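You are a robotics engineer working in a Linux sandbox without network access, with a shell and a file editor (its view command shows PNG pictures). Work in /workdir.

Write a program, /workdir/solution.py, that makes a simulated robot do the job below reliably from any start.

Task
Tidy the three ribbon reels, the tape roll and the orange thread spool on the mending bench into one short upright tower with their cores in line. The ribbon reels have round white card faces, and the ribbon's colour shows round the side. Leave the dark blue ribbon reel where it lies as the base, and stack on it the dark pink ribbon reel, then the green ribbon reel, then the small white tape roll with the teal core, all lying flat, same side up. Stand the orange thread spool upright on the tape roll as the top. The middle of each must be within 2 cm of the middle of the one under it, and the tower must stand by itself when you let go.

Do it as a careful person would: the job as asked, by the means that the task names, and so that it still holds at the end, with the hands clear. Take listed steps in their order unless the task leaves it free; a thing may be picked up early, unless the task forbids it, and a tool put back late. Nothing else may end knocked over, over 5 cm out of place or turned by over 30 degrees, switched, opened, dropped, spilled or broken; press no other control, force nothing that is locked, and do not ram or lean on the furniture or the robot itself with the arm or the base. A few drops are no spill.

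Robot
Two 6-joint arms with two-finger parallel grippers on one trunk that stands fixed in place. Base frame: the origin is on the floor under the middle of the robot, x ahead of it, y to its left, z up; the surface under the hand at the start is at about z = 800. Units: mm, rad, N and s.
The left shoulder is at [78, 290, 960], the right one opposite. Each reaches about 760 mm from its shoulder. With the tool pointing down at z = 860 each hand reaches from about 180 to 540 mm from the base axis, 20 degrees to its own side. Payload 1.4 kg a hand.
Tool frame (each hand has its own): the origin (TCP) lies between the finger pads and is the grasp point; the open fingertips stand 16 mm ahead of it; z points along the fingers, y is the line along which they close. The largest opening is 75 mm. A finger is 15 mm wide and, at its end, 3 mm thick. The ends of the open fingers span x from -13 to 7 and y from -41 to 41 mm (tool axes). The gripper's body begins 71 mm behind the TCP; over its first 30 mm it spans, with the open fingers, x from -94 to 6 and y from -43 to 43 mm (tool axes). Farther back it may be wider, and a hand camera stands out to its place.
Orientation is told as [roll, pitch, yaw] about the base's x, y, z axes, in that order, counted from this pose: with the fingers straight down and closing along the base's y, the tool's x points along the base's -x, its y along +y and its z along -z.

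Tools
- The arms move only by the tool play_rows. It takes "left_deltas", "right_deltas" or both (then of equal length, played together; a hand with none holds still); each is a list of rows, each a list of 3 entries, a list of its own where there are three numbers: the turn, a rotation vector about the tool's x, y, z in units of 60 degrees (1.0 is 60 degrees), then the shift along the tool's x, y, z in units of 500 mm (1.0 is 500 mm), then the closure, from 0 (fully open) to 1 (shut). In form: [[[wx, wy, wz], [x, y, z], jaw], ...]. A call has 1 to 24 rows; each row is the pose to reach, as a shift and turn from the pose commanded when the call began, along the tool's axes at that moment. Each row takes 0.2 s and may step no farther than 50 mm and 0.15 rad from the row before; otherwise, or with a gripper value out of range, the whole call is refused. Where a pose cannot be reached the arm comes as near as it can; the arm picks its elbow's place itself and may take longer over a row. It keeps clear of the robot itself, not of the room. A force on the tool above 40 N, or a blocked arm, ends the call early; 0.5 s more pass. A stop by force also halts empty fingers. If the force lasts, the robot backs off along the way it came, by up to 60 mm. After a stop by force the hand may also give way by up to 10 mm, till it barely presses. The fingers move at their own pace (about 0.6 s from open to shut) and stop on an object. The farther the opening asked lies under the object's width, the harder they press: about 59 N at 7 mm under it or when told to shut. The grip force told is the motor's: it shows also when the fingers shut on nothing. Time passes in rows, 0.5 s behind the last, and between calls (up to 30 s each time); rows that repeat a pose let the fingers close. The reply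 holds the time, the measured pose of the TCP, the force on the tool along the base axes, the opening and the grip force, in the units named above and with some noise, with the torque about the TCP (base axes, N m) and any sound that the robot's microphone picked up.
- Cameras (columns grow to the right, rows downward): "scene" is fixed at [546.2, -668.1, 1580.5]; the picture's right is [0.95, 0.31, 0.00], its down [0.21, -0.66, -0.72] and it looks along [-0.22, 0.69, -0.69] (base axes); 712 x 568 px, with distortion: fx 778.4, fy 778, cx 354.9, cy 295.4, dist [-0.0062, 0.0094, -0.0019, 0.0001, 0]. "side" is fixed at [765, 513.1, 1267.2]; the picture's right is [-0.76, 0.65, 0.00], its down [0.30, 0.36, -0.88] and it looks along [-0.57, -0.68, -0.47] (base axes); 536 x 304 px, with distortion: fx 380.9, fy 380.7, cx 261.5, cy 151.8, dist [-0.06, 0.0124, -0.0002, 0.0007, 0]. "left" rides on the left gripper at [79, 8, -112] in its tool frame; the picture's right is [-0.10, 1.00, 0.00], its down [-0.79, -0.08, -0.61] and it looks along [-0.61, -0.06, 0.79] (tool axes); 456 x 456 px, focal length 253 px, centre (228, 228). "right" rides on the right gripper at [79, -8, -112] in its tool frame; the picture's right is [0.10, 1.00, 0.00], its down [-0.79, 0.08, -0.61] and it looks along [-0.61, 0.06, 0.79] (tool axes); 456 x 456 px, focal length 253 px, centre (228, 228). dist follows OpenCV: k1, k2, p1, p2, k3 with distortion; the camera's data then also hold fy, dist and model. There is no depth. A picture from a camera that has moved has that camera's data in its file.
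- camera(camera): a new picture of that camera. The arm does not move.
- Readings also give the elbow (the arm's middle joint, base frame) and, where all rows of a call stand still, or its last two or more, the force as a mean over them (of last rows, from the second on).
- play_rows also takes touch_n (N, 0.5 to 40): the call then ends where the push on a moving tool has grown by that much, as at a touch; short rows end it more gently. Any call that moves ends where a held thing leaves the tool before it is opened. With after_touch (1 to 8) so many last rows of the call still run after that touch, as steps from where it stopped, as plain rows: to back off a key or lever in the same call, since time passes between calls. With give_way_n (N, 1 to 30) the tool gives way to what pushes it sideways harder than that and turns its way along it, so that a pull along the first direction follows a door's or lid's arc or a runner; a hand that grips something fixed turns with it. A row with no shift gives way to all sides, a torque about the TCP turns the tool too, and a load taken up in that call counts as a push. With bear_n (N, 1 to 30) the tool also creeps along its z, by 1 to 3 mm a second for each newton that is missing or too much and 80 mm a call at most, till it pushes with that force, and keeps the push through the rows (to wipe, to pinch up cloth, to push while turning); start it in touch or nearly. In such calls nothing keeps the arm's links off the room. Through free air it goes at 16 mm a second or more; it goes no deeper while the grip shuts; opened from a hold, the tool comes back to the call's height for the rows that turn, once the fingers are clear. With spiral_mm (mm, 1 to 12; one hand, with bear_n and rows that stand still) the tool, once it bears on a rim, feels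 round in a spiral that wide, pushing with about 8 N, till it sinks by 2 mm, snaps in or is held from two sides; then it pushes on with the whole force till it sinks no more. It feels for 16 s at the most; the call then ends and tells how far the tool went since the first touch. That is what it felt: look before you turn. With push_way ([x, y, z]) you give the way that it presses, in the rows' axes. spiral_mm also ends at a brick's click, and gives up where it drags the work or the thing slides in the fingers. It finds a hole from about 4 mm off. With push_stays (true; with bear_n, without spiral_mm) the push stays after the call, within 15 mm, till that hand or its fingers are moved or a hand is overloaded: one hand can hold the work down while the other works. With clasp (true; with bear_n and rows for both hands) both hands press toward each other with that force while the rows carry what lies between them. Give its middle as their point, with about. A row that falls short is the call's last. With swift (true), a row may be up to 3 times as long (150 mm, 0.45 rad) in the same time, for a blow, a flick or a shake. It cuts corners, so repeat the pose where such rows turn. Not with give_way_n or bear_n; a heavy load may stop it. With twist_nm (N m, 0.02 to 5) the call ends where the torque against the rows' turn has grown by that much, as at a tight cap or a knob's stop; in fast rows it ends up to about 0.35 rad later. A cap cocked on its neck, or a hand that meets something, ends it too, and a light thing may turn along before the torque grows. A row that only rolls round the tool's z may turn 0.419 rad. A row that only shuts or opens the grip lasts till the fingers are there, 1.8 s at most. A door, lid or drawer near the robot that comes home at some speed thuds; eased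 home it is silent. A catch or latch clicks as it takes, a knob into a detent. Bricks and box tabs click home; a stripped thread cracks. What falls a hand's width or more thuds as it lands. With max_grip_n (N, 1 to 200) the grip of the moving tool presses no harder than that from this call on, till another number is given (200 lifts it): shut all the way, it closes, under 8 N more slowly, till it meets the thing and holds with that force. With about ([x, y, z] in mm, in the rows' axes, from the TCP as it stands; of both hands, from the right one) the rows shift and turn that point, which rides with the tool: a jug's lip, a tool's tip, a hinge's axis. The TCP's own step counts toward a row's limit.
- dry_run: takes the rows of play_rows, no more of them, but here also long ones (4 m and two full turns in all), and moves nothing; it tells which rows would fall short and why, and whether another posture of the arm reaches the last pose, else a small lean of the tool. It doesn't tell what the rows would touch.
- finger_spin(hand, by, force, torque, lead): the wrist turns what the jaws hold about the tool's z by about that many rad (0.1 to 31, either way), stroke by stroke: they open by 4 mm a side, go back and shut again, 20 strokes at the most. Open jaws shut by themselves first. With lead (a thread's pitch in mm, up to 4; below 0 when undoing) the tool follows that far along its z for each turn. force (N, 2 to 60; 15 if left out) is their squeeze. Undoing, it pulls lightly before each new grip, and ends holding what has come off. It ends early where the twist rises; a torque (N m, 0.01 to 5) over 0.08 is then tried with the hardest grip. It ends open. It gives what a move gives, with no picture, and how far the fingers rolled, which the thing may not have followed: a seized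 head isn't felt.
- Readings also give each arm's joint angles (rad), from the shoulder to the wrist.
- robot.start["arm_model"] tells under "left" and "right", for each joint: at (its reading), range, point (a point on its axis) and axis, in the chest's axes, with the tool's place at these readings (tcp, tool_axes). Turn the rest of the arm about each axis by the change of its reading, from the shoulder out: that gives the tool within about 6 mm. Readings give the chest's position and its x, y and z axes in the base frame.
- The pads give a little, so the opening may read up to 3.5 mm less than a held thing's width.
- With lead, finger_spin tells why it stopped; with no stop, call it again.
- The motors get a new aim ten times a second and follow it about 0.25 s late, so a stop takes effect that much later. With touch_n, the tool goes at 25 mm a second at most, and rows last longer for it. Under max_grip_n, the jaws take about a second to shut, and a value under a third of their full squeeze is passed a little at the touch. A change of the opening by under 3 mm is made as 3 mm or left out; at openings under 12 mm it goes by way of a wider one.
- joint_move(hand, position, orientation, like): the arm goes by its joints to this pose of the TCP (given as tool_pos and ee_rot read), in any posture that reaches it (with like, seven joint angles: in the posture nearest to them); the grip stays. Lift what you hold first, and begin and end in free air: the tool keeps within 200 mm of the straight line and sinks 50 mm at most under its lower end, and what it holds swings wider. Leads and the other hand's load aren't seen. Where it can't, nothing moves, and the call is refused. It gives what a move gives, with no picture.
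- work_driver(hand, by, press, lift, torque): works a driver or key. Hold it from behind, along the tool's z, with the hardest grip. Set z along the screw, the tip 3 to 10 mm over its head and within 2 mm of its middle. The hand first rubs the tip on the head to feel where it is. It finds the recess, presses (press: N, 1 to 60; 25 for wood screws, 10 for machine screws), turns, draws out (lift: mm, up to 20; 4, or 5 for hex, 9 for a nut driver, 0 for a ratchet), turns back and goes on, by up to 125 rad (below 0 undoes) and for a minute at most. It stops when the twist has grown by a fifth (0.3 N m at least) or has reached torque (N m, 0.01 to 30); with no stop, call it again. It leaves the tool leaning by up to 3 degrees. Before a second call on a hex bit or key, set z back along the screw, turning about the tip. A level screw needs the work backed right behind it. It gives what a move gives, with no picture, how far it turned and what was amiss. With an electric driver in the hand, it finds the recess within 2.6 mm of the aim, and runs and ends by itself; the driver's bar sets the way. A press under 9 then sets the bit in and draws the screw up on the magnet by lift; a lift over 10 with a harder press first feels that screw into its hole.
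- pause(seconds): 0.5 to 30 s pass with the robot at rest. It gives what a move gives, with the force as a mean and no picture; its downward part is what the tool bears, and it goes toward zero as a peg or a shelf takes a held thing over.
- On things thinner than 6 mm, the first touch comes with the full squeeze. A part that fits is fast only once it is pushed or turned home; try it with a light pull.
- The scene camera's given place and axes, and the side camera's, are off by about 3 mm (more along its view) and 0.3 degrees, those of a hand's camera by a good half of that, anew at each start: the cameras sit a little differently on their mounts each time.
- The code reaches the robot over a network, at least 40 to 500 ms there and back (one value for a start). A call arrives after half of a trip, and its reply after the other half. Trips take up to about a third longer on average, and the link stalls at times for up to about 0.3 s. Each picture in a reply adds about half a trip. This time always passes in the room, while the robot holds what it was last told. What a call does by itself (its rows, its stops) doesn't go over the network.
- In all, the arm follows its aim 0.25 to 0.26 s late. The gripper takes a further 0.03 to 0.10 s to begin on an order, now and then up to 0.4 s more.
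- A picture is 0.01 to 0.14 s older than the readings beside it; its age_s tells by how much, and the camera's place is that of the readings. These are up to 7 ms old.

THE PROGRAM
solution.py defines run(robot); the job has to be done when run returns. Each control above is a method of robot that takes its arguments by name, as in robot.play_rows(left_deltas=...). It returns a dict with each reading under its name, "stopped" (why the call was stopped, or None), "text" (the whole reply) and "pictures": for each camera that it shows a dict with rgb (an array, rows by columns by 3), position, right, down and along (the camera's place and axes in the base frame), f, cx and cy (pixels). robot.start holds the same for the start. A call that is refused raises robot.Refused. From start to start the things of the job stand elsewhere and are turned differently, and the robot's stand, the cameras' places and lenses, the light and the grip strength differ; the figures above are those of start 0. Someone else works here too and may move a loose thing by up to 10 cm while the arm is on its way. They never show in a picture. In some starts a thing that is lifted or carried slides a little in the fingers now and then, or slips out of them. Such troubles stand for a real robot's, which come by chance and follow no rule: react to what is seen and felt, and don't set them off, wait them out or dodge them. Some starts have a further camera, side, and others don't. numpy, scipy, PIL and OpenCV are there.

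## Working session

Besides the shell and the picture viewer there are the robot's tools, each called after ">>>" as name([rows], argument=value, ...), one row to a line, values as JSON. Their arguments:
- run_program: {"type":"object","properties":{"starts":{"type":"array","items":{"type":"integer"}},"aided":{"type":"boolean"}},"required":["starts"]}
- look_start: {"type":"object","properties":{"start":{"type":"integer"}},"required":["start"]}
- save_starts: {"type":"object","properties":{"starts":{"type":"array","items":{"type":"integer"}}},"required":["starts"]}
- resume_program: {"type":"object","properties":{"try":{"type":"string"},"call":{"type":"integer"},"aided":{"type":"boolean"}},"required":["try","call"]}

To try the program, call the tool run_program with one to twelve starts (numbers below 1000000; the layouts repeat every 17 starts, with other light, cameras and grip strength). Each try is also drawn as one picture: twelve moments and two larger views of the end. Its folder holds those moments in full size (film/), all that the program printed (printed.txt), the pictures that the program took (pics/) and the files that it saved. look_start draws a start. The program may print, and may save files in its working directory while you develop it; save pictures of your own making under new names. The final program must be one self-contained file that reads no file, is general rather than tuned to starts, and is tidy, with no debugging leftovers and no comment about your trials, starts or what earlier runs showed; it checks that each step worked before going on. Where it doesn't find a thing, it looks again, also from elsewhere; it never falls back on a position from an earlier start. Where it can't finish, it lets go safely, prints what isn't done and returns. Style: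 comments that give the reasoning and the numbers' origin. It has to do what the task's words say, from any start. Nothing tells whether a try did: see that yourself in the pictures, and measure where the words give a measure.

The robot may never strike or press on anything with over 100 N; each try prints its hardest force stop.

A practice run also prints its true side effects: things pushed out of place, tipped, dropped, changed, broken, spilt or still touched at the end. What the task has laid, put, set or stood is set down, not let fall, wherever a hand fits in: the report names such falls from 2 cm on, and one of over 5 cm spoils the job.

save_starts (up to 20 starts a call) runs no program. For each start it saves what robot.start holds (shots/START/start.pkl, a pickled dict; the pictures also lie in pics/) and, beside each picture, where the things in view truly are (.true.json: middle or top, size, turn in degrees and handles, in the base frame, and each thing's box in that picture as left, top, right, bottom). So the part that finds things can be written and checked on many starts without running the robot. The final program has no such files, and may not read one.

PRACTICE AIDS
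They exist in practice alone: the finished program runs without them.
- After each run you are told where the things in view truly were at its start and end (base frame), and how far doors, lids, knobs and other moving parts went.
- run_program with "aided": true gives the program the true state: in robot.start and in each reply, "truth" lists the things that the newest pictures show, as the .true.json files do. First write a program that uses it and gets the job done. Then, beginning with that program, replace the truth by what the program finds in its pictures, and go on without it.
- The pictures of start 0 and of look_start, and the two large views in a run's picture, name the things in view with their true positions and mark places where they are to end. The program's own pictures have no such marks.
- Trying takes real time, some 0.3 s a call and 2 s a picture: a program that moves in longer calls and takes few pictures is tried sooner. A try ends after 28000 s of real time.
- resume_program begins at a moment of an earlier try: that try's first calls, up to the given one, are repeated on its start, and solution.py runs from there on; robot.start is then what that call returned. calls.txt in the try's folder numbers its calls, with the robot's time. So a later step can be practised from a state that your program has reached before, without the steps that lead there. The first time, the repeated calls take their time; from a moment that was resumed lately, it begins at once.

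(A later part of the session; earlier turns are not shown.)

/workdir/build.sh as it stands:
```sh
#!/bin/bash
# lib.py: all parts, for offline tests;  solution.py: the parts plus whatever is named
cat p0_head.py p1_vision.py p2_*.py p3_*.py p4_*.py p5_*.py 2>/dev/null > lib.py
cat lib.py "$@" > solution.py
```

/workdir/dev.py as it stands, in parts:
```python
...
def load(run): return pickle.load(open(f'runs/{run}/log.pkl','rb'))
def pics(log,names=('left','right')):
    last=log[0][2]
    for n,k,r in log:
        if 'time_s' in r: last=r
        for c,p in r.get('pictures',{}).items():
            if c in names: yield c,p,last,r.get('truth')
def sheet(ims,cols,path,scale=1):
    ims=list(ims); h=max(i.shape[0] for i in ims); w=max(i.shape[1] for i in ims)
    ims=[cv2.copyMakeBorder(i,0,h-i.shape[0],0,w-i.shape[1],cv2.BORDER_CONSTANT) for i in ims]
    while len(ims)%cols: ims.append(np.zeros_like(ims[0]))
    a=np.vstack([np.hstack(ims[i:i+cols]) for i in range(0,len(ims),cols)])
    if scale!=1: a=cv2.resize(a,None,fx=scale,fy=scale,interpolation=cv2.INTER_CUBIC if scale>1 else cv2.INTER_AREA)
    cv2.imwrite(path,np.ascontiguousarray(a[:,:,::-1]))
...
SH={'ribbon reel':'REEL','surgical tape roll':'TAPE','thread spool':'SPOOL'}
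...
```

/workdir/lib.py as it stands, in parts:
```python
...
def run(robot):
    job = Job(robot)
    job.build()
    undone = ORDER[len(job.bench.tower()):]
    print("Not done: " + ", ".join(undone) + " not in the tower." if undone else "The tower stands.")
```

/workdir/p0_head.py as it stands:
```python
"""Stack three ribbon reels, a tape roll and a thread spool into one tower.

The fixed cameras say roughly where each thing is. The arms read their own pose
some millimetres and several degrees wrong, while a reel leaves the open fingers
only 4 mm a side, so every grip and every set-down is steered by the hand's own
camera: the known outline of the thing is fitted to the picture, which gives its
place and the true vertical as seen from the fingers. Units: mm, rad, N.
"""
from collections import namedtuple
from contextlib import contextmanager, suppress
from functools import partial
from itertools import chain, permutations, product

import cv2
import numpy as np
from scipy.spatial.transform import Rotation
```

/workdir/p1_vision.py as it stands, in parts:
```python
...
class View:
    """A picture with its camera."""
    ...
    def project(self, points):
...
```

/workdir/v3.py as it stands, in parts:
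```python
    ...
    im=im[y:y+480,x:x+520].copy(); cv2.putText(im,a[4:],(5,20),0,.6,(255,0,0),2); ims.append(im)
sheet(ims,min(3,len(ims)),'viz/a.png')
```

>>> run_program(starts=[33,34,36,39,40,42,44], aided=true)

```text
start 33: the program ran to its end; ended at 199 s after 110 calls; force stops 0; side effects: none; picture: runs/009_start33/film.png
truly, at the start (base frame, mm): ribbon reel middle [610.0, -123.0, 812.0], turned 64.0 degrees; ribbon reel middle [498.0, 5.0, 812.0], turned 34.0 degrees; ribbon reel middle [441.0, 153.0, 812.0], turned -41.0 degrees; surgical tape roll middle [631.0, 140.0, 806.0], turned -166.0 degrees; thread spool middle [701.0, -109.0, 825.0], turned -154.0 degrees
truly, at the end (base frame, mm): ribbon reel middle [493.0, 3.0, 836.0], turned 80.0 degrees; ribbon reel middle [498.0, 5.0, 812.0], turned 34.0 degrees; ribbon reel middle [493.0, 3.0, 860.0], turned -54.0 degrees; surgical tape roll middle [494.0, 2.0, 878.0], turned 175.0 degrees; thread spool middle [496.0, 5.0, 910.0], turned -136.0 degrees; leather tag middle [680.0, -390.0, 802.0], turned 87.0 degrees
truly, parts that move: mending chest top right drawer slides from 0 (shut) to 384 (open) mm: 0 at the start, 0 to 0 on the way, 0 at the end; sewing machine power switch turns from 0 (shut) to 36 (open) degrees: -0 at the start, -0 to -0 on the way, -0 at the end; sewing speed dial turns from 0 (shut) to 120 (open) degrees: 60 at the start, 60 to 60 on the way, 60 at the end; sewing machine handwheel turns from 0 (shut) to 360 (open) degrees: 0 at the start, 0 to 0 on the way, 0 at the end; bobbin winder lever turns from 0 (shut) to 36 (open) degrees: -0 at the start, -0 to -0 on the way, -0 at the end; eyelet press plunger slides from 0 (shut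) to 29 (open) mm: -0 at the start, -0 to -0 on the way, -0 at the end; sewing start button slides from 0 (shut) to 3 (open) mm: -0 at the start, -0 to -0 on the way, -0 at the end; presser foot slides from 0 (shut) to 26 (open) mm: 0.1 at the start, 0.1 to 0.1 on the way, 0.1 at the end
], 'pink ': [505, 9, 824], 'green': [505, 9, 848], 'tape ': [507, 9, 872], 'spool': [507, 9, 885]} []
The tower stands.

start 34: the program ran to its end; ended at 218 s after 120 calls; force stops 0; side effects: none; picture: runs/009_start34/film.png
truly, at the start (base frame, mm): ribbon reel middle [382.0, -164.0, 812.0], turned -126.0 degrees; ribbon reel middle [572.0, 57.0, 812.0], turned -132.0 degrees; ribbon reel middle [335.0, 121.0, 812.0], turned -74.0 degrees; surgical tape roll middle [486.0, 142.0, 806.0], turned -13.0 degrees; thread spool middle [526.0, -29.0, 825.0], turned 74.0 degrees; sewing start button middle [695.0, 190.0, 970.0], slid to -0.0 (shut 0.0, open 3.0); leather tag middle [580.0, -290.0, 802.0], turned 87.0 degrees; eyelet press plunger middle [680.0, -390.0, 984.0], slid to -0.0 (shut 0.0, open 29.0); notions chest top left drawer middle [470.0, -479.0, 634.0], slid to 0.0 (shut 0.0, open 384.0); cloth patch middle [606.0, 353.0, 801.0], its own corners [[670.0, 284.0, 801.0], [673.0, 412.0, 802.0], [546.0, 420.0, 803.0], [543.0, 292.0, 802.0]], 100% lying open; wound bobbin middle [692.0, 190.0, 852.0], turned 90.0 degrees; sewing speed dial middle [672.0, -95.0, 1010.0], turned to 60.0 degrees (shut 0.0, open 120.0); empty bobbin middle [600.0, -210.0, 806.0], turned 90.0 degrees
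truly, at the end (base frame, mm): ribbon reel middle [570.0, 58.0, 836.0], turned -76.0 degrees; ribbon reel middle [572.0, 57.0, 812.0], turned -132.0 degrees; ribbon reel middle [569.0, 58.0, 860.0], turned -46.0 degrees; surgical tape roll middle [569.0, 60.0, 878.0], turned -19.0 degrees; thread spool middle [569.0, 62.0, 910.0], turned 57.0 degrees; leather tag middle [580.0, -290.0, 802.0], turned 87.0 degrees; cloth patch middle [606.0, 353.0, 801.0], its own corners [[670.0, 284.0, 801.0], [673.0, 412.0, 802.0], [546.0, 420.0, 803.0], [543.0, 292.0, 802.0]], 100% lying open; notions chest top left drawer middle [470.0, -479.0, 634.0], slid to 0.0 (shut 0.0, open 384.0); eyelet press plunger middle [680.0, -390.0, 984.0], slid to -0.0 (shut 0.0, open 29.0); empty bobbin middle [600.0, -210.0, 806.0], turned 90.0 degrees; leather tag middle [665.0, -290.0, 802.0], turned 96.0 degrees
truly, parts that move: sewing start button slides from 0 (shut) to 3 (open) mm: -0 at the start, -0 to -0 on the way, -0 at the end; eyelet press plunger slides from 0 (shut) to 29 (open) mm: -0 at the start, -0 to -0 on the way, -0 at the end; notions chest top left drawer slides from 0 (shut) to 384 (open) mm: 0 at the start, 0 to 0 on the way, 0 at the end; sewing speed dial turns from 0 (shut) to 120 (open) degrees: 60 at the start, 60 to 60 on the way, 60 at the end; sewing machine power switch turns from 0 (shut) to 36 (open) degrees: -0 at the start, -0 to -0 on the way, -0 at the end; sewing machine handwheel turns from 0 (shut) to 360 (open) degrees: 0 at the start, 0 to 0 on the way, 0 at the end; presser foot slides from 0 (shut) to 26 (open) mm: 0.1 at the start, 0.1 to 0.1 on the way, 0.1 at the end; bobbin winder lever turns from 0 (shut) to 36 (open) degrees: -0 at the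 start, -0 to -0 on the way, -0 at the end
pink ': [569, 55, 824], 'green': [566, 53, 848], 'tape ': [568, 55, 872], 'spool': [566, 54, 885]} []
The tower stands.

start 36: the program ran to its end; ended at 767 s after 347 calls; force stops 0; side effects: spool tipped; spool was dropped, not set down; picture: runs/009_start36/film.png
truly, at the start (base frame, mm): ribbon reel middle [439.0, -94.0, 812.0], turned -95.0 degrees; ribbon reel middle [613.0, -87.0, 812.0], turned -83.0 degrees; ribbon reel middle [395.0, 206.0, 812.0], turned -61.0 degrees; surgical tape roll middle [564.0, 187.0, 806.0], turned 16.0 degrees; thread spool middle [536.0, -56.0, 825.0], turned 141.0 degrees
truly, at the end (base frame, mm): ribbon reel middle [611.0, -88.0, 836.0], turned -103.0 degrees; ribbon reel middle [616.0, -86.0, 812.0], turned -83.0 degrees; ribbon reel middle [609.0, -90.0, 860.0], turned -96.0 degrees; surgical tape roll middle [610.0, -90.0, 878.0], turned -17.0 degrees; thread spool middle [592.0, -133.0, 814.0], turned -133.0 degrees; tailor chalk middle [677.0, 422.0, 803.0], turned 110.0 degrees; leather tag middle [680.0, -390.0, 802.0], turned 87.0 degrees; mending chest top right drawer middle [569.0, 479.0, 634.0], slid to 0.0 (shut 0.0, open 384.0)
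truly, parts that move: mending chest top right drawer slides from 0 (shut) to 384 (open) mm: 0 at the start, 0 to 0 on the way, 0 at the end; sewing machine power switch turns from 0 (shut) to 36 (open) degrees: -0 at the start, -0 to -0 on the way, -0 at the end; sewing speed dial turns from 0 (shut) to 120 (open) degrees: 60 at the start, 60 to 60 on the way, 60 at the end; sewing start button slides from 0 (shut) to 3 (open) mm: -0 at the start, -0 to -0 on the way, -0 at the end; sewing machine handwheel turns from 0 (shut) to 360 (open) degrees: 0 at the start, 0 to 0 on the way, 0 at the end; presser foot slides from 0 (shut) to 26 (open) mm: 0.1 at the start, 0.1 to 0.1 on the way, 0.1 at the end; bobbin winder lever turns from 0 (shut) to 36 (open) degrees: -0 at the start, -0 to -0 on the way, -0 at the end; bobbin winder turns from 0 (shut) to 360 (open) degrees: 0 at the start, 0 to 0 on the way, 0 at the end
872], 'spool': [615, -159, 815]} []
Setback: no hand can bring the spool to its place
Not done: spool not in the tower.

start 39: the program ran to its end; ended at 248 s after 149 calls; force stops 0; side effects: ribbon tipped; picture: runs/009_start39/film.png
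truly, at the start (base frame, mm): ribbon reel middle [347.0, -151.0, 812.0], turned 95.0 degrees; ribbon reel middle [342.0, 37.0, 812.0], turned -33.0 degrees; ribbon reel middle [445.0, 153.0, 812.0], turned 98.0 degrees; surgical tape roll middle [417.0, 240.0, 806.0], turned 60.0 degrees; thread spool middle [506.0, -87.0, 825.0], turned 7.0 degrees
truly, at the end (base frame, mm): ribbon reel middle [340.0, 38.0, 836.0], turned 111.0 degrees; ribbon reel middle [343.0, 37.0, 812.0], turned -33.0 degrees; ribbon reel middle [337.0, 33.0, 860.0], turned -89.0 degrees; surgical tape roll middle [338.0, 33.0, 878.0], turned 45.0 degrees; thread spool middle [338.0, 33.0, 910.0], turned 28.0 degrees; tailor chalk middle [542.0, 479.0, 803.0], turned 110.0 degrees; leather tag middle [630.0, -290.0, 802.0], turned 87.0 degrees; cloth patch middle [656.0, 353.0, 801.0], its own corners [[720.0, 284.0, 801.0], [723.0, 412.0, 802.0], [596.0, 420.0, 803.0], [593.0, 292.0, 802.0]], 100% lying open; notions chest top left drawer middle [520.0, -479.0, 634.0], slid to 0.0 (shut 0.0, open 384.0); eyelet press plunger middle [730.0, -390.0, 984.0], slid to -0.0 (shut 0.0, open 29.0); empty bobbin middle [650.0, -210.0, 806.0], turned 90.0 degrees
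truly, parts that move: notions chest top left drawer slides from 0 (shut) to 384 (open) mm: 0 at the start, 0 to 0 on the way, 0 at the end; eyelet press plunger slides from 0 (shut) to 29 (open) mm: -0 at the start, -0 to -0 on the way, -0 at the end; sewing machine power switch turns from 0 (shut) to 36 (open) degrees: -0 at the start, -0 to -0 on the way, -0 at the end; sewing speed dial turns from 0 (shut) to 120 (open) degrees: 60 at the start, 60 to 60 on the way, 60 at the end; sewing start button slides from 0 (shut) to 3 (open) mm: -0 at the start, -0 to -0 on the way, -0 at the end; presser foot slides from 0 (shut) to 26 (open) mm: 0.1 at the start, 0.1 to 0.1 on the way, 0.1 at the end; mending chest top right drawer slides from 0 (shut) to 384 (open) mm: 0 at the start, 0 to 0 on the way, 0 at the end; sewing machine handwheel turns from 0 (shut) to 360 (open) degrees: 0 at the start, 0 to 0 on the way, 0 at the end
pink ': [328, 37, 824], 'green': [328, 36, 848], 'tape ': [329, 37, 872], 'spool': [329, 35, 885]} []
The tower stands.

start 40: the program ran to its end; ended at 346 s after 165 calls; force stops 0; side effects: none; picture: runs/009_start40/film.png
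truly, at the start (base frame, mm): ribbon reel middle [343.0, -67.0, 812.0], turned -160.0 degrees; ribbon reel middle [457.0, -38.0, 812.0], turned 13.0 degrees; ribbon reel middle [288.0, 132.0, 812.0], turned 99.0 degrees; surgical tape roll middle [594.0, 46.0, 806.0], turned -2.0 degrees; thread spool middle [556.0, -53.0, 825.0], turned -43.0 degrees; sewing speed dial middle [672.0, -195.0, 1010.0], turned to 60.0 degrees (shut 0.0, open 120.0); cloth patch middle [606.0, 253.0, 801.0], its own corners [[670.0, 184.0, 801.0], [673.0, 312.0, 802.0], [546.0, 320.0, 803.0], [543.0, 192.0, 802.0]], 100% lying open; sewing start button middle [695.0, 90.0, 970.0], slid to -0.0 (shut 0.0, open 3.0); sewing machine power switch middle [670.0, -195.0, 882.0], turned to -0.0 degrees (shut 0.0, open 36.0)
truly, at the end (base frame, mm): ribbon reel middle [456.0, -42.0, 836.0], turned -117.0 degrees; ribbon reel middle [457.0, -39.0, 812.0], turned 12.0 degrees; ribbon reel middle [454.0, -45.0, 860.0], turned 70.0 degrees; surgical tape roll middle [453.0, -45.0, 878.0], turned -29.0 degrees; thread spool middle [455.0, -44.0, 910.0], turned -36.0 degrees; leather tag middle [580.0, -390.0, 802.0], turned 87.0 degrees; tailor chalk middle [610.0, 379.0, 803.0], turned 110.0 degrees; empty bobbin middle [600.0, -310.0, 806.0], turned 90.0 degrees; mending chest top right drawer middle [470.0, 478.0, 634.0], slid to 0.0 (shut 0.0, open 384.0); eyelet press plunger middle [680.0, -490.0, 984.0], slid to -0.0 (shut 0.0, open 29.0); notions chest top left drawer middle [470.0, -579.0, 634.0], slid to 0.0 (shut 0.0, open 384.0); cloth patch middle [606.0, 253.0, 801.0], its own corners [[670.0, 184.0, 801.0], [673.0, 312.0, 802.0], [546.0, 320.0, 803.0], [543.0, 192.0, 802.0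]], 100% lying open; leather tag middle [665.0, -390.0, 802.0], turned 96.0 degrees; empty bobbin middle [650.0, -310.0, 806.0], turned 90.0 degrees
truly, parts that move: sewing speed dial turns from 0 (shut) to 120 (open) degrees: 60 at the start, 60 to 60 on the way, 60 at the end; sewing start button slides from 0 (shut) to 3 (open) mm: -0 at the start, -0 to -0 on the way, -0 at the end; sewing machine power switch turns from 0 (shut) to 36 (open) degrees: -0 at the start, -0 to -0 on the way, -0 at the end; eyelet press plunger slides from 0 (shut) to 29 (open) mm: -0 at the start, -0 to -0 on the way, -0 at the end; notions chest top left drawer slides from 0 (shut) to 384 (open) mm: 0 at the start, 0 to 0 on the way, 0 at the end; presser foot slides from 0 (shut) to 26 (open) mm: 0.1 at the start, 0.1 to 0.1 on the way, 0.1 at the end; mending chest top right drawer slides from 0 (shut) to 384 (open) mm: 0 at the start, 0 to 0 on the way, 0 at the end; clothes press dial turns from 0 (shut) to 120 (open) degrees: 0 at the start, 0 to 0 on the way, 0 at the end
 ': [458, -39, 824], 'green': [456, -39, 848], 'tape ': [456, -38, 872], 'spool': [456, -38, 885]} []
The tower stands.

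start 42: the program ran to its end; ended at 483 s after 302 calls; force stops 0; side effects: spool tipped; picture: runs/009_start42/film.png
truly, at the start (base frame, mm): ribbon reel middle [406.0, -177.0, 812.0], turned -136.0 degrees; ribbon reel middle [461.0, -7.0, 812.0], turned -76.0 degrees; ribbon reel middle [332.0, 173.0, 812.0], turned 155.0 degrees; surgical tape roll middle [613.0, 139.0, 806.0], turned 81.0 degrees; thread spool middle [606.0, -17.0, 825.0], turned 55.0 degrees; sewing speed dial middle [672.0, -195.0, 1010.0], turned to 60.0 degrees (shut 0.0, open 120.0); cloth patch middle [606.0, 253.0, 801.0], its own corners [[670.0, 184.0, 801.0], [673.0, 312.0, 802.0], [546.0, 320.0, 803.0], [543.0, 192.0, 802.0]], 100% lying open; sewing machine power switch middle [671.0, -195.0, 882.0], turned to -0.0 degrees (shut 0.0, open 36.0); empty bobbin middle [600.0, -310.0, 806.0], turned 90.0 degrees; sewing start button middle [695.0, 90.0, 970.0], slid to -0.0 (shut 0.0, open 3.0); leather tag middle [580.0, -390.0, 802.0], turned 87.0 degrees; wound bobbin middle [692.0, 90.0, 852.0], turned 90.0 degrees; empty bobbin middle [650.0, -310.0, 806.0], turned 90.0 degrees; tailor chalk middle [577.0, 423.0, 803.0], turned 110.0 degrees
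truly, at the end (base frame, mm): ribbon reel middle [457.0, -10.0, 836.0], turned -116.0 degrees; ribbon reel middle [460.0, -6.0, 812.0], turned -76.0 degrees; ribbon reel middle [455.0, -6.0, 860.0], turned 143.0 degrees; surgical tape roll middle [456.0, -4.0, 878.0], turned 55.0 degrees; thread spool middle [455.0, -4.0, 910.0], turned 162.0 degrees; tailor chalk middle [577.0, 423.0, 803.0], turned 110.0 degrees; leather tag middle [580.0, -390.0, 802.0], turned 87.0 degrees; empty bobbin middle [600.0, -310.0, 806.0], turned 90.0 degrees; eyelet press plunger middle [680.0, -490.0, 984.0], slid to -0.0 (shut 0.0, open 29.0); cloth patch middle [606.0, 253.0, 801.0], its own corners [[670.0, 184.0, 801.0], [673.0, 312.0, 802.0], [546.0, 320.0, 803.0], [543.0, 192.0, 802.0]], 100% lying open; notions chest top left drawer middle [470.0, -578.0, 634.0], slid to 0.0 (shut 0.0, open 384.0); leather tag middle [665.0, -390.0, 802.0], turned 96.0 degrees; empty bobbin middle [650.0, -310.0, 806.0], turned 90.0 degrees; clothes press dial middle [591.0, 730.0, 826.0], turned to 0.0 degrees (shut 0.0, open 120.0)
truly, parts that move: sewing speed dial turns from 0 (shut) to 120 (open) degrees: 60 at the start, 60 to 60 on the way, 60 at the end; sewing machine power switch turns from 0 (shut) to 36 (open) degrees: -0 at the start, -0 to -0 on the way, -0 at the end; sewing start button slides from 0 (shut) to 3 (open) mm: -0 at the start, -0 to -0 on the way, -0 at the end; clothes press dial turns from 0 (shut) to 120 (open) degrees: 0 at the start, 0 to 0 on the way, 0 at the end; sewing machine handwheel turns from 0 (shut) to 360 (open) degrees: 0 at the start, 0 to 0 on the way, 0 at the end; presser foot slides from 0 (shut) to 26 (open) mm: 0.1 at the start, 0.1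 to 0.1 on the way, 0.1 at the end; eyelet press plunger slides from 0 (shut) to 29 (open) mm: -0 at the start, -0 to -0 on the way, -0 at the end; bobbin winder lever turns from 0 (shut) to 36 (open) degrees: -0 at the start, -0 to -0 on the way, -0 at the end
ink ': [456, -12, 824], 'green': [454, -9, 848], 'tape ': [455, -7, 872], 'spool': [455, -9, 885]} []
The tower stands.

start 44: the program ran to its end; ended at 312 s after 178 calls; force stops 0; side effects: none; picture: runs/009_start44/film.png
truly, at the start (base frame, mm): ribbon reel middle [461.0, -220.0, 812.0], turned -72.0 degrees; ribbon reel middle [494.0, -21.0, 812.0], turned -45.0 degrees; ribbon reel middle [339.0, -37.0, 812.0], turned 83.0 degrees; surgical tape roll middle [429.0, 94.0, 806.0], turned -179.0 degrees; thread spool middle [588.0, -134.0, 825.0], turned -121.0 degrees; leather tag middle [630.0, -390.0, 802.0], turned 87.0 degrees
truly, at the end (base frame, mm): ribbon reel middle [493.0, -19.0, 836.0], turned -50.0 degrees; ribbon reel middle [494.0, -21.0, 812.0], turned -45.0 degrees; ribbon reel middle [492.0, -20.0, 860.0], turned 94.0 degrees; surgical tape roll middle [492.0, -21.0, 878.0], turned 155.0 degrees; thread spool middle [491.0, -20.0, 910.0], turned -105.0 degrees; tailor chalk middle [595.0, 379.0, 803.0], turned 110.0 degrees; leather tag middle [630.0, -390.0, 802.0], turned 87.0 degrees; empty bobbin middle [650.0, -310.0, 806.0], turned 90.0 degrees; notions chest top left drawer middle [520.0, -578.0, 634.0], slid to 0.0 (shut 0.0, open 384.0); eyelet press plunger middle [730.0, -490.0, 984.0], slid to -0.0 (shut 0.0, open 29.0)
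truly, parts that move: mending chest top right drawer slides from 0 (shut) to 384 (open) mm: 0 at the start, 0 to 0 on the way, 0 at the end; sewing machine power switch turns from 0 (shut) to 36 (open) degrees: -0 at the start, -0 to -0 on the way, -0 at the end; sewing speed dial turns from 0 (shut) to 120 (open) degrees: 60 at the start, 60 to 60 on the way, 60 at the end; sewing machine handwheel turns from 0 (shut) to 360 (open) degrees: 0 at the start, 0 to 0 on the way, 0 at the end; eyelet press plunger slides from 0 (shut) to 29 (open) mm: -0 at the start, -0 to -0 on the way, -0 at the end; sewing start button slides from 0 (shut) to 3 (open) mm: -0 at the start, -0 to -0 on the way, -0 at the end; presser foot slides from 0 (shut) to 26 (open) mm: 0.1 at the start, 0.1 to 0.1 on the way, 0.1 at the end; notions chest top left drawer slides from 0 (shut) to 384 (open) mm: 0 at the start, 0 to 0 on the way, 0 at the end
 ': [486, -16, 824], 'green': [485, -16, 848], 'tape ': [486, -17, 872], 'spool': [484, -16, 885]} []
The tower stands.
```

```bash
cd /workdir && for s in 36 39 42; do echo == $s; grep -n -E 'INJECT|Setback|STOP|SOUND|CRASH|lookout|hidden|survey|PLAN' runs/009_start$s/out.txt | cut -c1-175 | sed -n '1,40p'; done; python3 - <<'E'
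from dev import *
for s in (36,39,42):
    log=load(f'009_start{s}'); t=[r for n,k,r in log if n=='camera' and k['camera']=='scene'][-1]['truth']
    print([(x['centre'],x['tilt']) for x in t if x['name'] in SH])
E
```

```text
== 36
2:survey {'spool': [541, -57, 800], 'tape ': [570, 186, 800], 'blue ': [619, -88, 800], 'pink ': [445, -94, 800], 'green': [401, 205, 800]} []
3:PLAN pink reel right cost 0.4 tilt 35.0 grip 2.0 spot None
43:survey {'spool': [541, -57, 800], 'tape ': [570, 186, 800], 'blue ': [619, -88, 800], 'green': [401, 205, 800], 'pink ': [617, -90, 824]} []
44:PLAN green reel right cost 0.4 tilt 35.0 grip 2.0 spot None
71:survey {'spool': [541, -57, 800], 'tape ': [570, 186, 800], 'blue ': [619, -88, 800], 'pink ': [617, -90, 824], 'green': [617, -91, 848]} []
72:PLAN tape roll left cost 0.0 tilt 25.0 grip 11.0 spot [494. 150. 800.]
99:survey {'spool': [541, -57, 800], 'blue ': [619, -88, 800], 'pink ': [617, -90, 824], 'green': [617, -91, 848], 'tape ': [494, 149, 800]} []
100:PLAN tape roll right cost 0.8 tilt 40.0 grip 11.0 spot None
127:survey {'spool': [541, -57, 800], 'blue ': [619, -88, 800], 'pink ': [617, -90, 824], 'green': [617, -91, 848], 'tape ': [619, -90, 872]} []
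128:PLAN spool right cost 1.2 tilt 40.0 grip 0.0 spot None
139:INJECT ('drop', 'spool', 0.85) [600. -92. 905.]
140:Setback: injected
143:  hidden ['spool']
146:  lookout 380.0 120.0 ['spool']
148:survey {'blue ': [619, -88, 800], 'pink ': [617, -90, 824], 'green': [617, -91, 848], 'tape ': [619, -90, 872], 'spool': [615, -159, 815]} []
149:Setback: no hand can bring the spool to its place
152:  hidden ['spool']
155:  lookout 380.0 120.0 ['spool']
157:survey {'blue ': [619, -88, 800], 'pink ': [617, -90, 824], 'green': [617, -91, 848], 'tape ': [619, -90, 872], 'spool': [615, -159, 815]} []
158:Setback: no hand can bring the spool to its place
161:  hidden ['spool']
164:  lookout 380.0 120.0 ['spool']
166:survey {'blue ': [619, -88, 800], 'pink ': [617, -90, 824], 'green': [617, -91, 848], 'tape ': [619, -90, 872], 'spool': [615, -159, 815]} []
167:Setback: no hand can bring the spool to its place
170:  hidden ['spool']
173:  lookout 380.0 120.0 ['spool']
175:survey {'blue ': [619, -88, 800], 'pink ': [617, -90, 824], 'green': [617, -91, 848], 'tape ': [619, -90, 872], 'spool': [615, -159, 815]} []
176:Setback: no hand can bring the spool to its place
179:  hidden ['spool']
182:  lookout 380.0 120.0 ['spool']
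184:survey {'blue ': [619, -88, 800], 'pink ': [617, -90, 824], 'green': [617, -91, 848], 'tape ': [619, -90, 872], 'spool': [615, -159, 815]} []
185:Setback: no hand can bring the spool to its place
188:  hidden ['spool']
191:  lookout 380.0 120.0 ['spool']
193:survey {'blue ': [619, -88, 800], 'pink ': [617, -90, 824], 'green': [617, -91, 848], 'tape ': [619, -90, 872], 'spool': [615, -159, 815]} []
194:Setback: no hand can bring the spool to its place
197:  hidden ['spool']
200:  lookout 380.0 120.0 ['spool']
202:survey {'blue ': [619, -88, 800], 'pink ': [617, -90, 824], 'green': [617, -91, 848], 'tape ': [619, -90, 872], 'spool': [615, -159, 815]} []
203:Setback: no hand can bring the spool to its place
== 39
2:survey {'spool': [499, -84, 800], 'tape ': [409, 245, 800], 'blue ': [333, 41, 800], 'pink ': [338, -149, 800], 'green': [438, 157, 800]} []
3:PLAN pink reel left cost 0.0 tilt 25.0 grip 2.0 spot None
33:survey {'spool': [499, -84, 800], 'tape ': [409, 245, 800], 'blue ': [333, 41, 800], 'green': [438, 157, 800], 'pink ': [331, 42, 824]} []
34:PLAN green reel left cost 0.0 tilt 25.0 grip 2.0 spot None
45:INJECT ('drop', 'green reel', -42) [347.  79. 866.]
46:Setback: injected
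49:survey {'spool': [499, -84, 800], 'tape ': [409, 245, 800], 'blue ': [333, 41, 800], 'pink ': [331, 42, 824], 'green': [335, 152, 800]} []
50:PLAN green reel right cost 0.0 tilt 25.0 grip 2.0 spot None
76:Setback: the green reel is not where it was put
78:survey {'spool': [499, -84, 800], 'tape ': [409, 245, 800], 'blue ': [333, 41, 800], 'pink ': [331, 42, 824], 'green': [330, 42, 848]} []
79:PLAN tape roll left cost 0.4 tilt 25.0 grip 11.0 spot None
98:INJECT ('shift', 'tape roll')
102:Setback: the green reel is not where it was
124:survey {'spool': [499, -84, 800], 'blue ': [331, 35, 800], 'pink ': [328, 37, 824], 'green': [328, 36, 848], 'tape ': [327, 35, 872]} []
125:PLAN spool right cost 0.0 tilt 25.0 grip 0.0 spot None
128:Setback: the spool is not where it was
131:survey {'blue ': [331, 35, 800], 'pink ': [328, 37, 824], 'green': [328, 36, 848], 'tape ': [327, 35, 872], 'spool': [533, -35, 800]} []
132:PLAN spool right cost 0.1 tilt 30.0 grip 0.0 spot None
167:survey {'blue ': [331, 35, 800], 'pink ': [328, 37, 824], 'green': [328, 36, 848], 'tape ': [329, 37, 872], 'spool': [329, 35, 885]} []
== 42
2:survey {'spool': [604, -18, 800], 'tape ': [610, 141, 800], 'blue ': [458, -8, 800], 'pink ': [403, -180, 800], 'green': [327, 174, 800]} []
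3:PLAN pink reel right cost 0.0 tilt 25.0 grip 2.0 spot None
23:INJECT ('shift', 'pink reel')
27:Setback: the blue reel is not where it was
54:survey {'spool': [604, -18, 800], 'tape ': [610, 141, 800], 'blue ': [458, -8, 800], 'green': [327, 174, 800], 'pink ': [457, -11, 824]} []
55:PLAN green reel left cost 0.0 tilt 25.0 grip 2.0 spot None
73:INJECT ('shift', 'green reel')
77:Setback: the pink reel is not where it was
99:survey {'spool': [604, -18, 800], 'tape ': [610, 141, 800], 'blue ': [457, -9, 800], 'pink ': [456, -12, 824], 'green': [454, -11, 848]} []
100:PLAN tape roll left cost 2.7 tilt 45.0 grip 11.0 spot None
134:survey {'spool': [604, -18, 800], 'blue ': [457, -9, 800], 'pink ': [456, -12, 824], 'green': [454, -11, 848], 'tape ': [453, -10, 872]} []
135:PLAN spool right cost 11.2 tilt 50.0 grip 8.0 spot None
149:INJECT ('drop', 'spool', -22) [477. -19. 901.]
150:Setback: injected
153:survey {'blue ': [457, -9, 800], 'pink ': [456, -12, 824], 'green': [454, -11, 848], 'tape ': [438, 4, 872], 'spool': [501, -62, 800]} []
154:PLAN tape roll left cost 0.0 tilt 25.0 grip 11.0 spot None
188:survey {'blue ': [457, -9, 800], 'pink ': [456, -12, 824], 'green': [454, -11, 848], 'spool': [501, -62, 800], 'tape ': [453, -14, 872]} []
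189:PLAN tape roll right cost 0.5 tilt 25.0 grip 11.0 spot [ 429. -100.  800.]
216:survey {'blue ': [457, -9, 800], 'pink ': [456, -12, 824], 'green': [454, -11, 848], 'spool': [501, -62, 800], 'tape ': [427, -101, 800]} []
217:PLAN green reel left cost 0.0 tilt 25.0 grip 2.0 spot [474. 100. 800.]
237:survey {'blue ': [457, -9, 800], 'pink ': [456, -12, 824], 'spool': [501, -62, 800], 'tape ': [427, -101, 800], 'green': [473, 100, 800]} []
238:PLAN spool right cost 7.7 tilt 15.0 grip 0.0 spot [ 519. -150.  800.]
262:survey {'blue ': [457, -9, 800], 'pink ': [456, -12, 824], 'tape ': [427, -101, 800], 'green': [473, 100, 800], 'spool': [519, -150, 800]} []
263:PLAN green reel left cost 0.0 tilt 25.0 grip 2.0 spot None
299:survey {'blue ': [457, -9, 800], 'pink ': [456, -12, 824], 'tape ': [427, -101, 800], 'spool': [519, -150, 800], 'green': [454, -9, 848]} []
300:PLAN tape roll right cost 0.2 tilt 30.0 grip 11.0 spot None
328:survey {'blue ': [457, -9, 800], 'pink ': [456, -12, 824], 'spool': [519, -150, 800], 'green': [454, -9, 848], 'tape ': [456, -7, 872]} []
329:PLAN spool right cost 0.0 tilt 25.0 grip 0.0 spot None
355:survey {'blue ': [457, -9, 800], 'pink ': [456, -12, 824], 'green': [454, -9, 848], 'tape ': [455, -7, 872], 'spool': [455, -9, 885]} []
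[([611.0, -88.0, 836.0], 0), ([616.0, -86.0, 812.0], 0), ([609.0, -90.0, 860.0], 0), ([610.0, -90.0, 878.0], 0), ([592.0, -133.0, 814.0], 90)]
[([340.0, 38.0, 836.0], 0), ([343.0, 37.0, 812.0], 0), ([337.0, 33.0, 860.0], 180), ([338.0, 33.0, 878.0], 0), ([338.0, 33.0, 910.0], 0)]
[([457.0, -10.0, 836.0], 0), ([460.0, -6.0, 812.0], 0), ([455.0, -6.0, 860.0], 0), ([456.0, -4.0, 878.0], 0), ([455.0, -4.0, 910.0], 180)]
```

```bash
cd /workdir && sed -n '50,56p' runs/009_start39/out.txt | cut -c1-100; sed -n '135,139p;238,242p' runs/009_start42/out.txt | cut -c1-100;  sed -n '146,148p' runs/009_start36/out.txt | cut -c1-100
```

```text
PLAN green reel right cost 0.0 tilt 25.0 grip 2.0 spot None
      #51 right []
  see green reel off [2.9 9.8 8.8] lean [-2.   1.1  0. ] sup 98 119
      #52 scene []
      #54 right []
  see green reel off [-0.2  0.9  0.3] lean [-0. -0.  0.] sup 95 119
   miss [-1.  -0.2 -2.6]
PLAN spool right cost 11.2 tilt 50.0 grip 8.0 spot None
      #107 right []
  see spool off [ 0.2  1.4 -1. ] lean [-0.7  0.6  0. ] sup 85 70
      #109 right []
  see spool off [ 1.5 -1.  -0.2] lean [-0.   0.1  0. ] sup 79 66
PLAN spool right cost 7.7 tilt 15.0 grip 0.0 spot [ 519. -150.  800.]
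      #206 right []
  see spool off [-1.7 -0.9 -1.7] lean [ 0.4 -0.7  0. ] sup 88 60
      #208 right []
  see spool off [ 2.  -2.2 -0.3] lean [-0. -0.  0.] sup 92 67
  lookout 380.0 120.0 ['spool']
      #134 left []
survey {'blue ': [619, -88, 800], 'pink ': [617, -90, 824], 'green': [617, -91, 848], 'tape ': [619,
```

```bash
cd /workdir && python3 - <<'E'
from dev import *
ims=[]
def crop(run,i,x,y,w=140):
    p=list(load(run)[i][2]['pictures'].values())[0]; im=cv2.resize(p['rgb'][y:y+w,x:x+w],(420,420),interpolation=cv2.INTER_CUBIC); cv2.putText(im,f'{run[4:]}:{i}',(5,20),0,.6,(255,0,0),2); ims.append(im)
crop('009_start39',51,158,70); crop('009_start39',54,158,70); crop('009_start42',206,158,70); crop('009_start42',208,158,70)
crop('009_start42',107,158,70)
log=load('009_start36'); 
for i in (132,133,134):
    if log[i][0]!='camera': continue
    p=list(log[i][2]['pictures'].values())[0]; c=L.View(p).project(np.array([592.,-133,814])).astype(int); crop('009_start36',i,max(c[0]-50,0),max(c[1]-50,0),100)
for i in range(122,132):
    if log[i][0]=='camera' and len(ims)<8:
        p=list(log[i][2]['pictures'].values())[0]; c=L.View(p).project(np.array([592.,-133,814])).astype(int); crop('009_start36',i,max(c[0]-50,0),max(c[1]-50,0),100)
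sheet(ims,4,'viz/a.png')
E
```

```text
(no output)
```

View /workdir/viz/a.png

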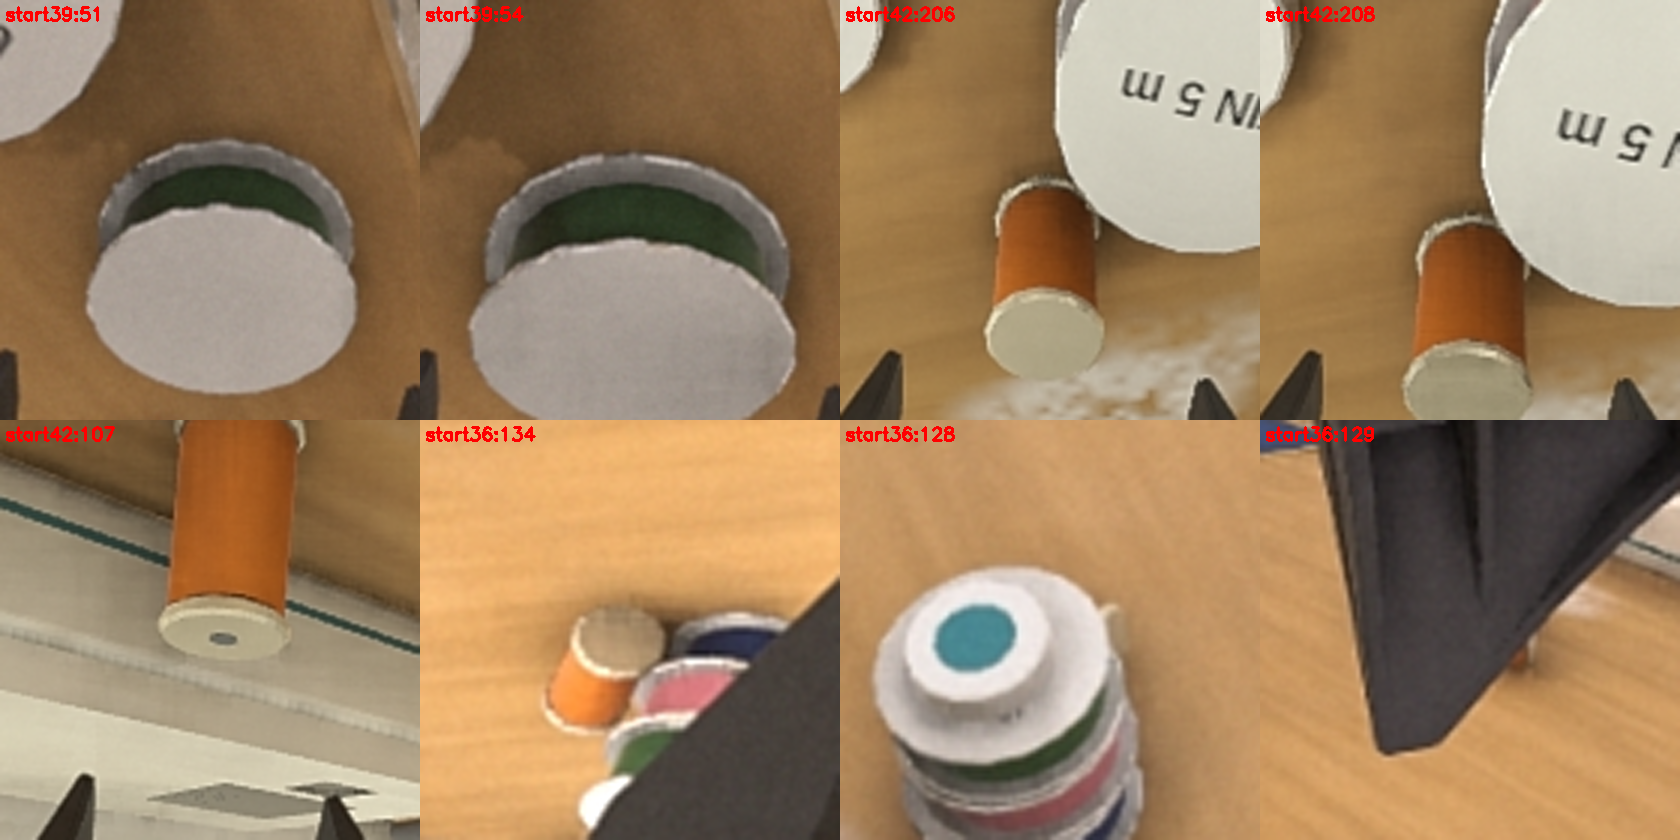

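```bash
cd /workdir && ./build.sh devwrap.py
```

```text
(no output)
```

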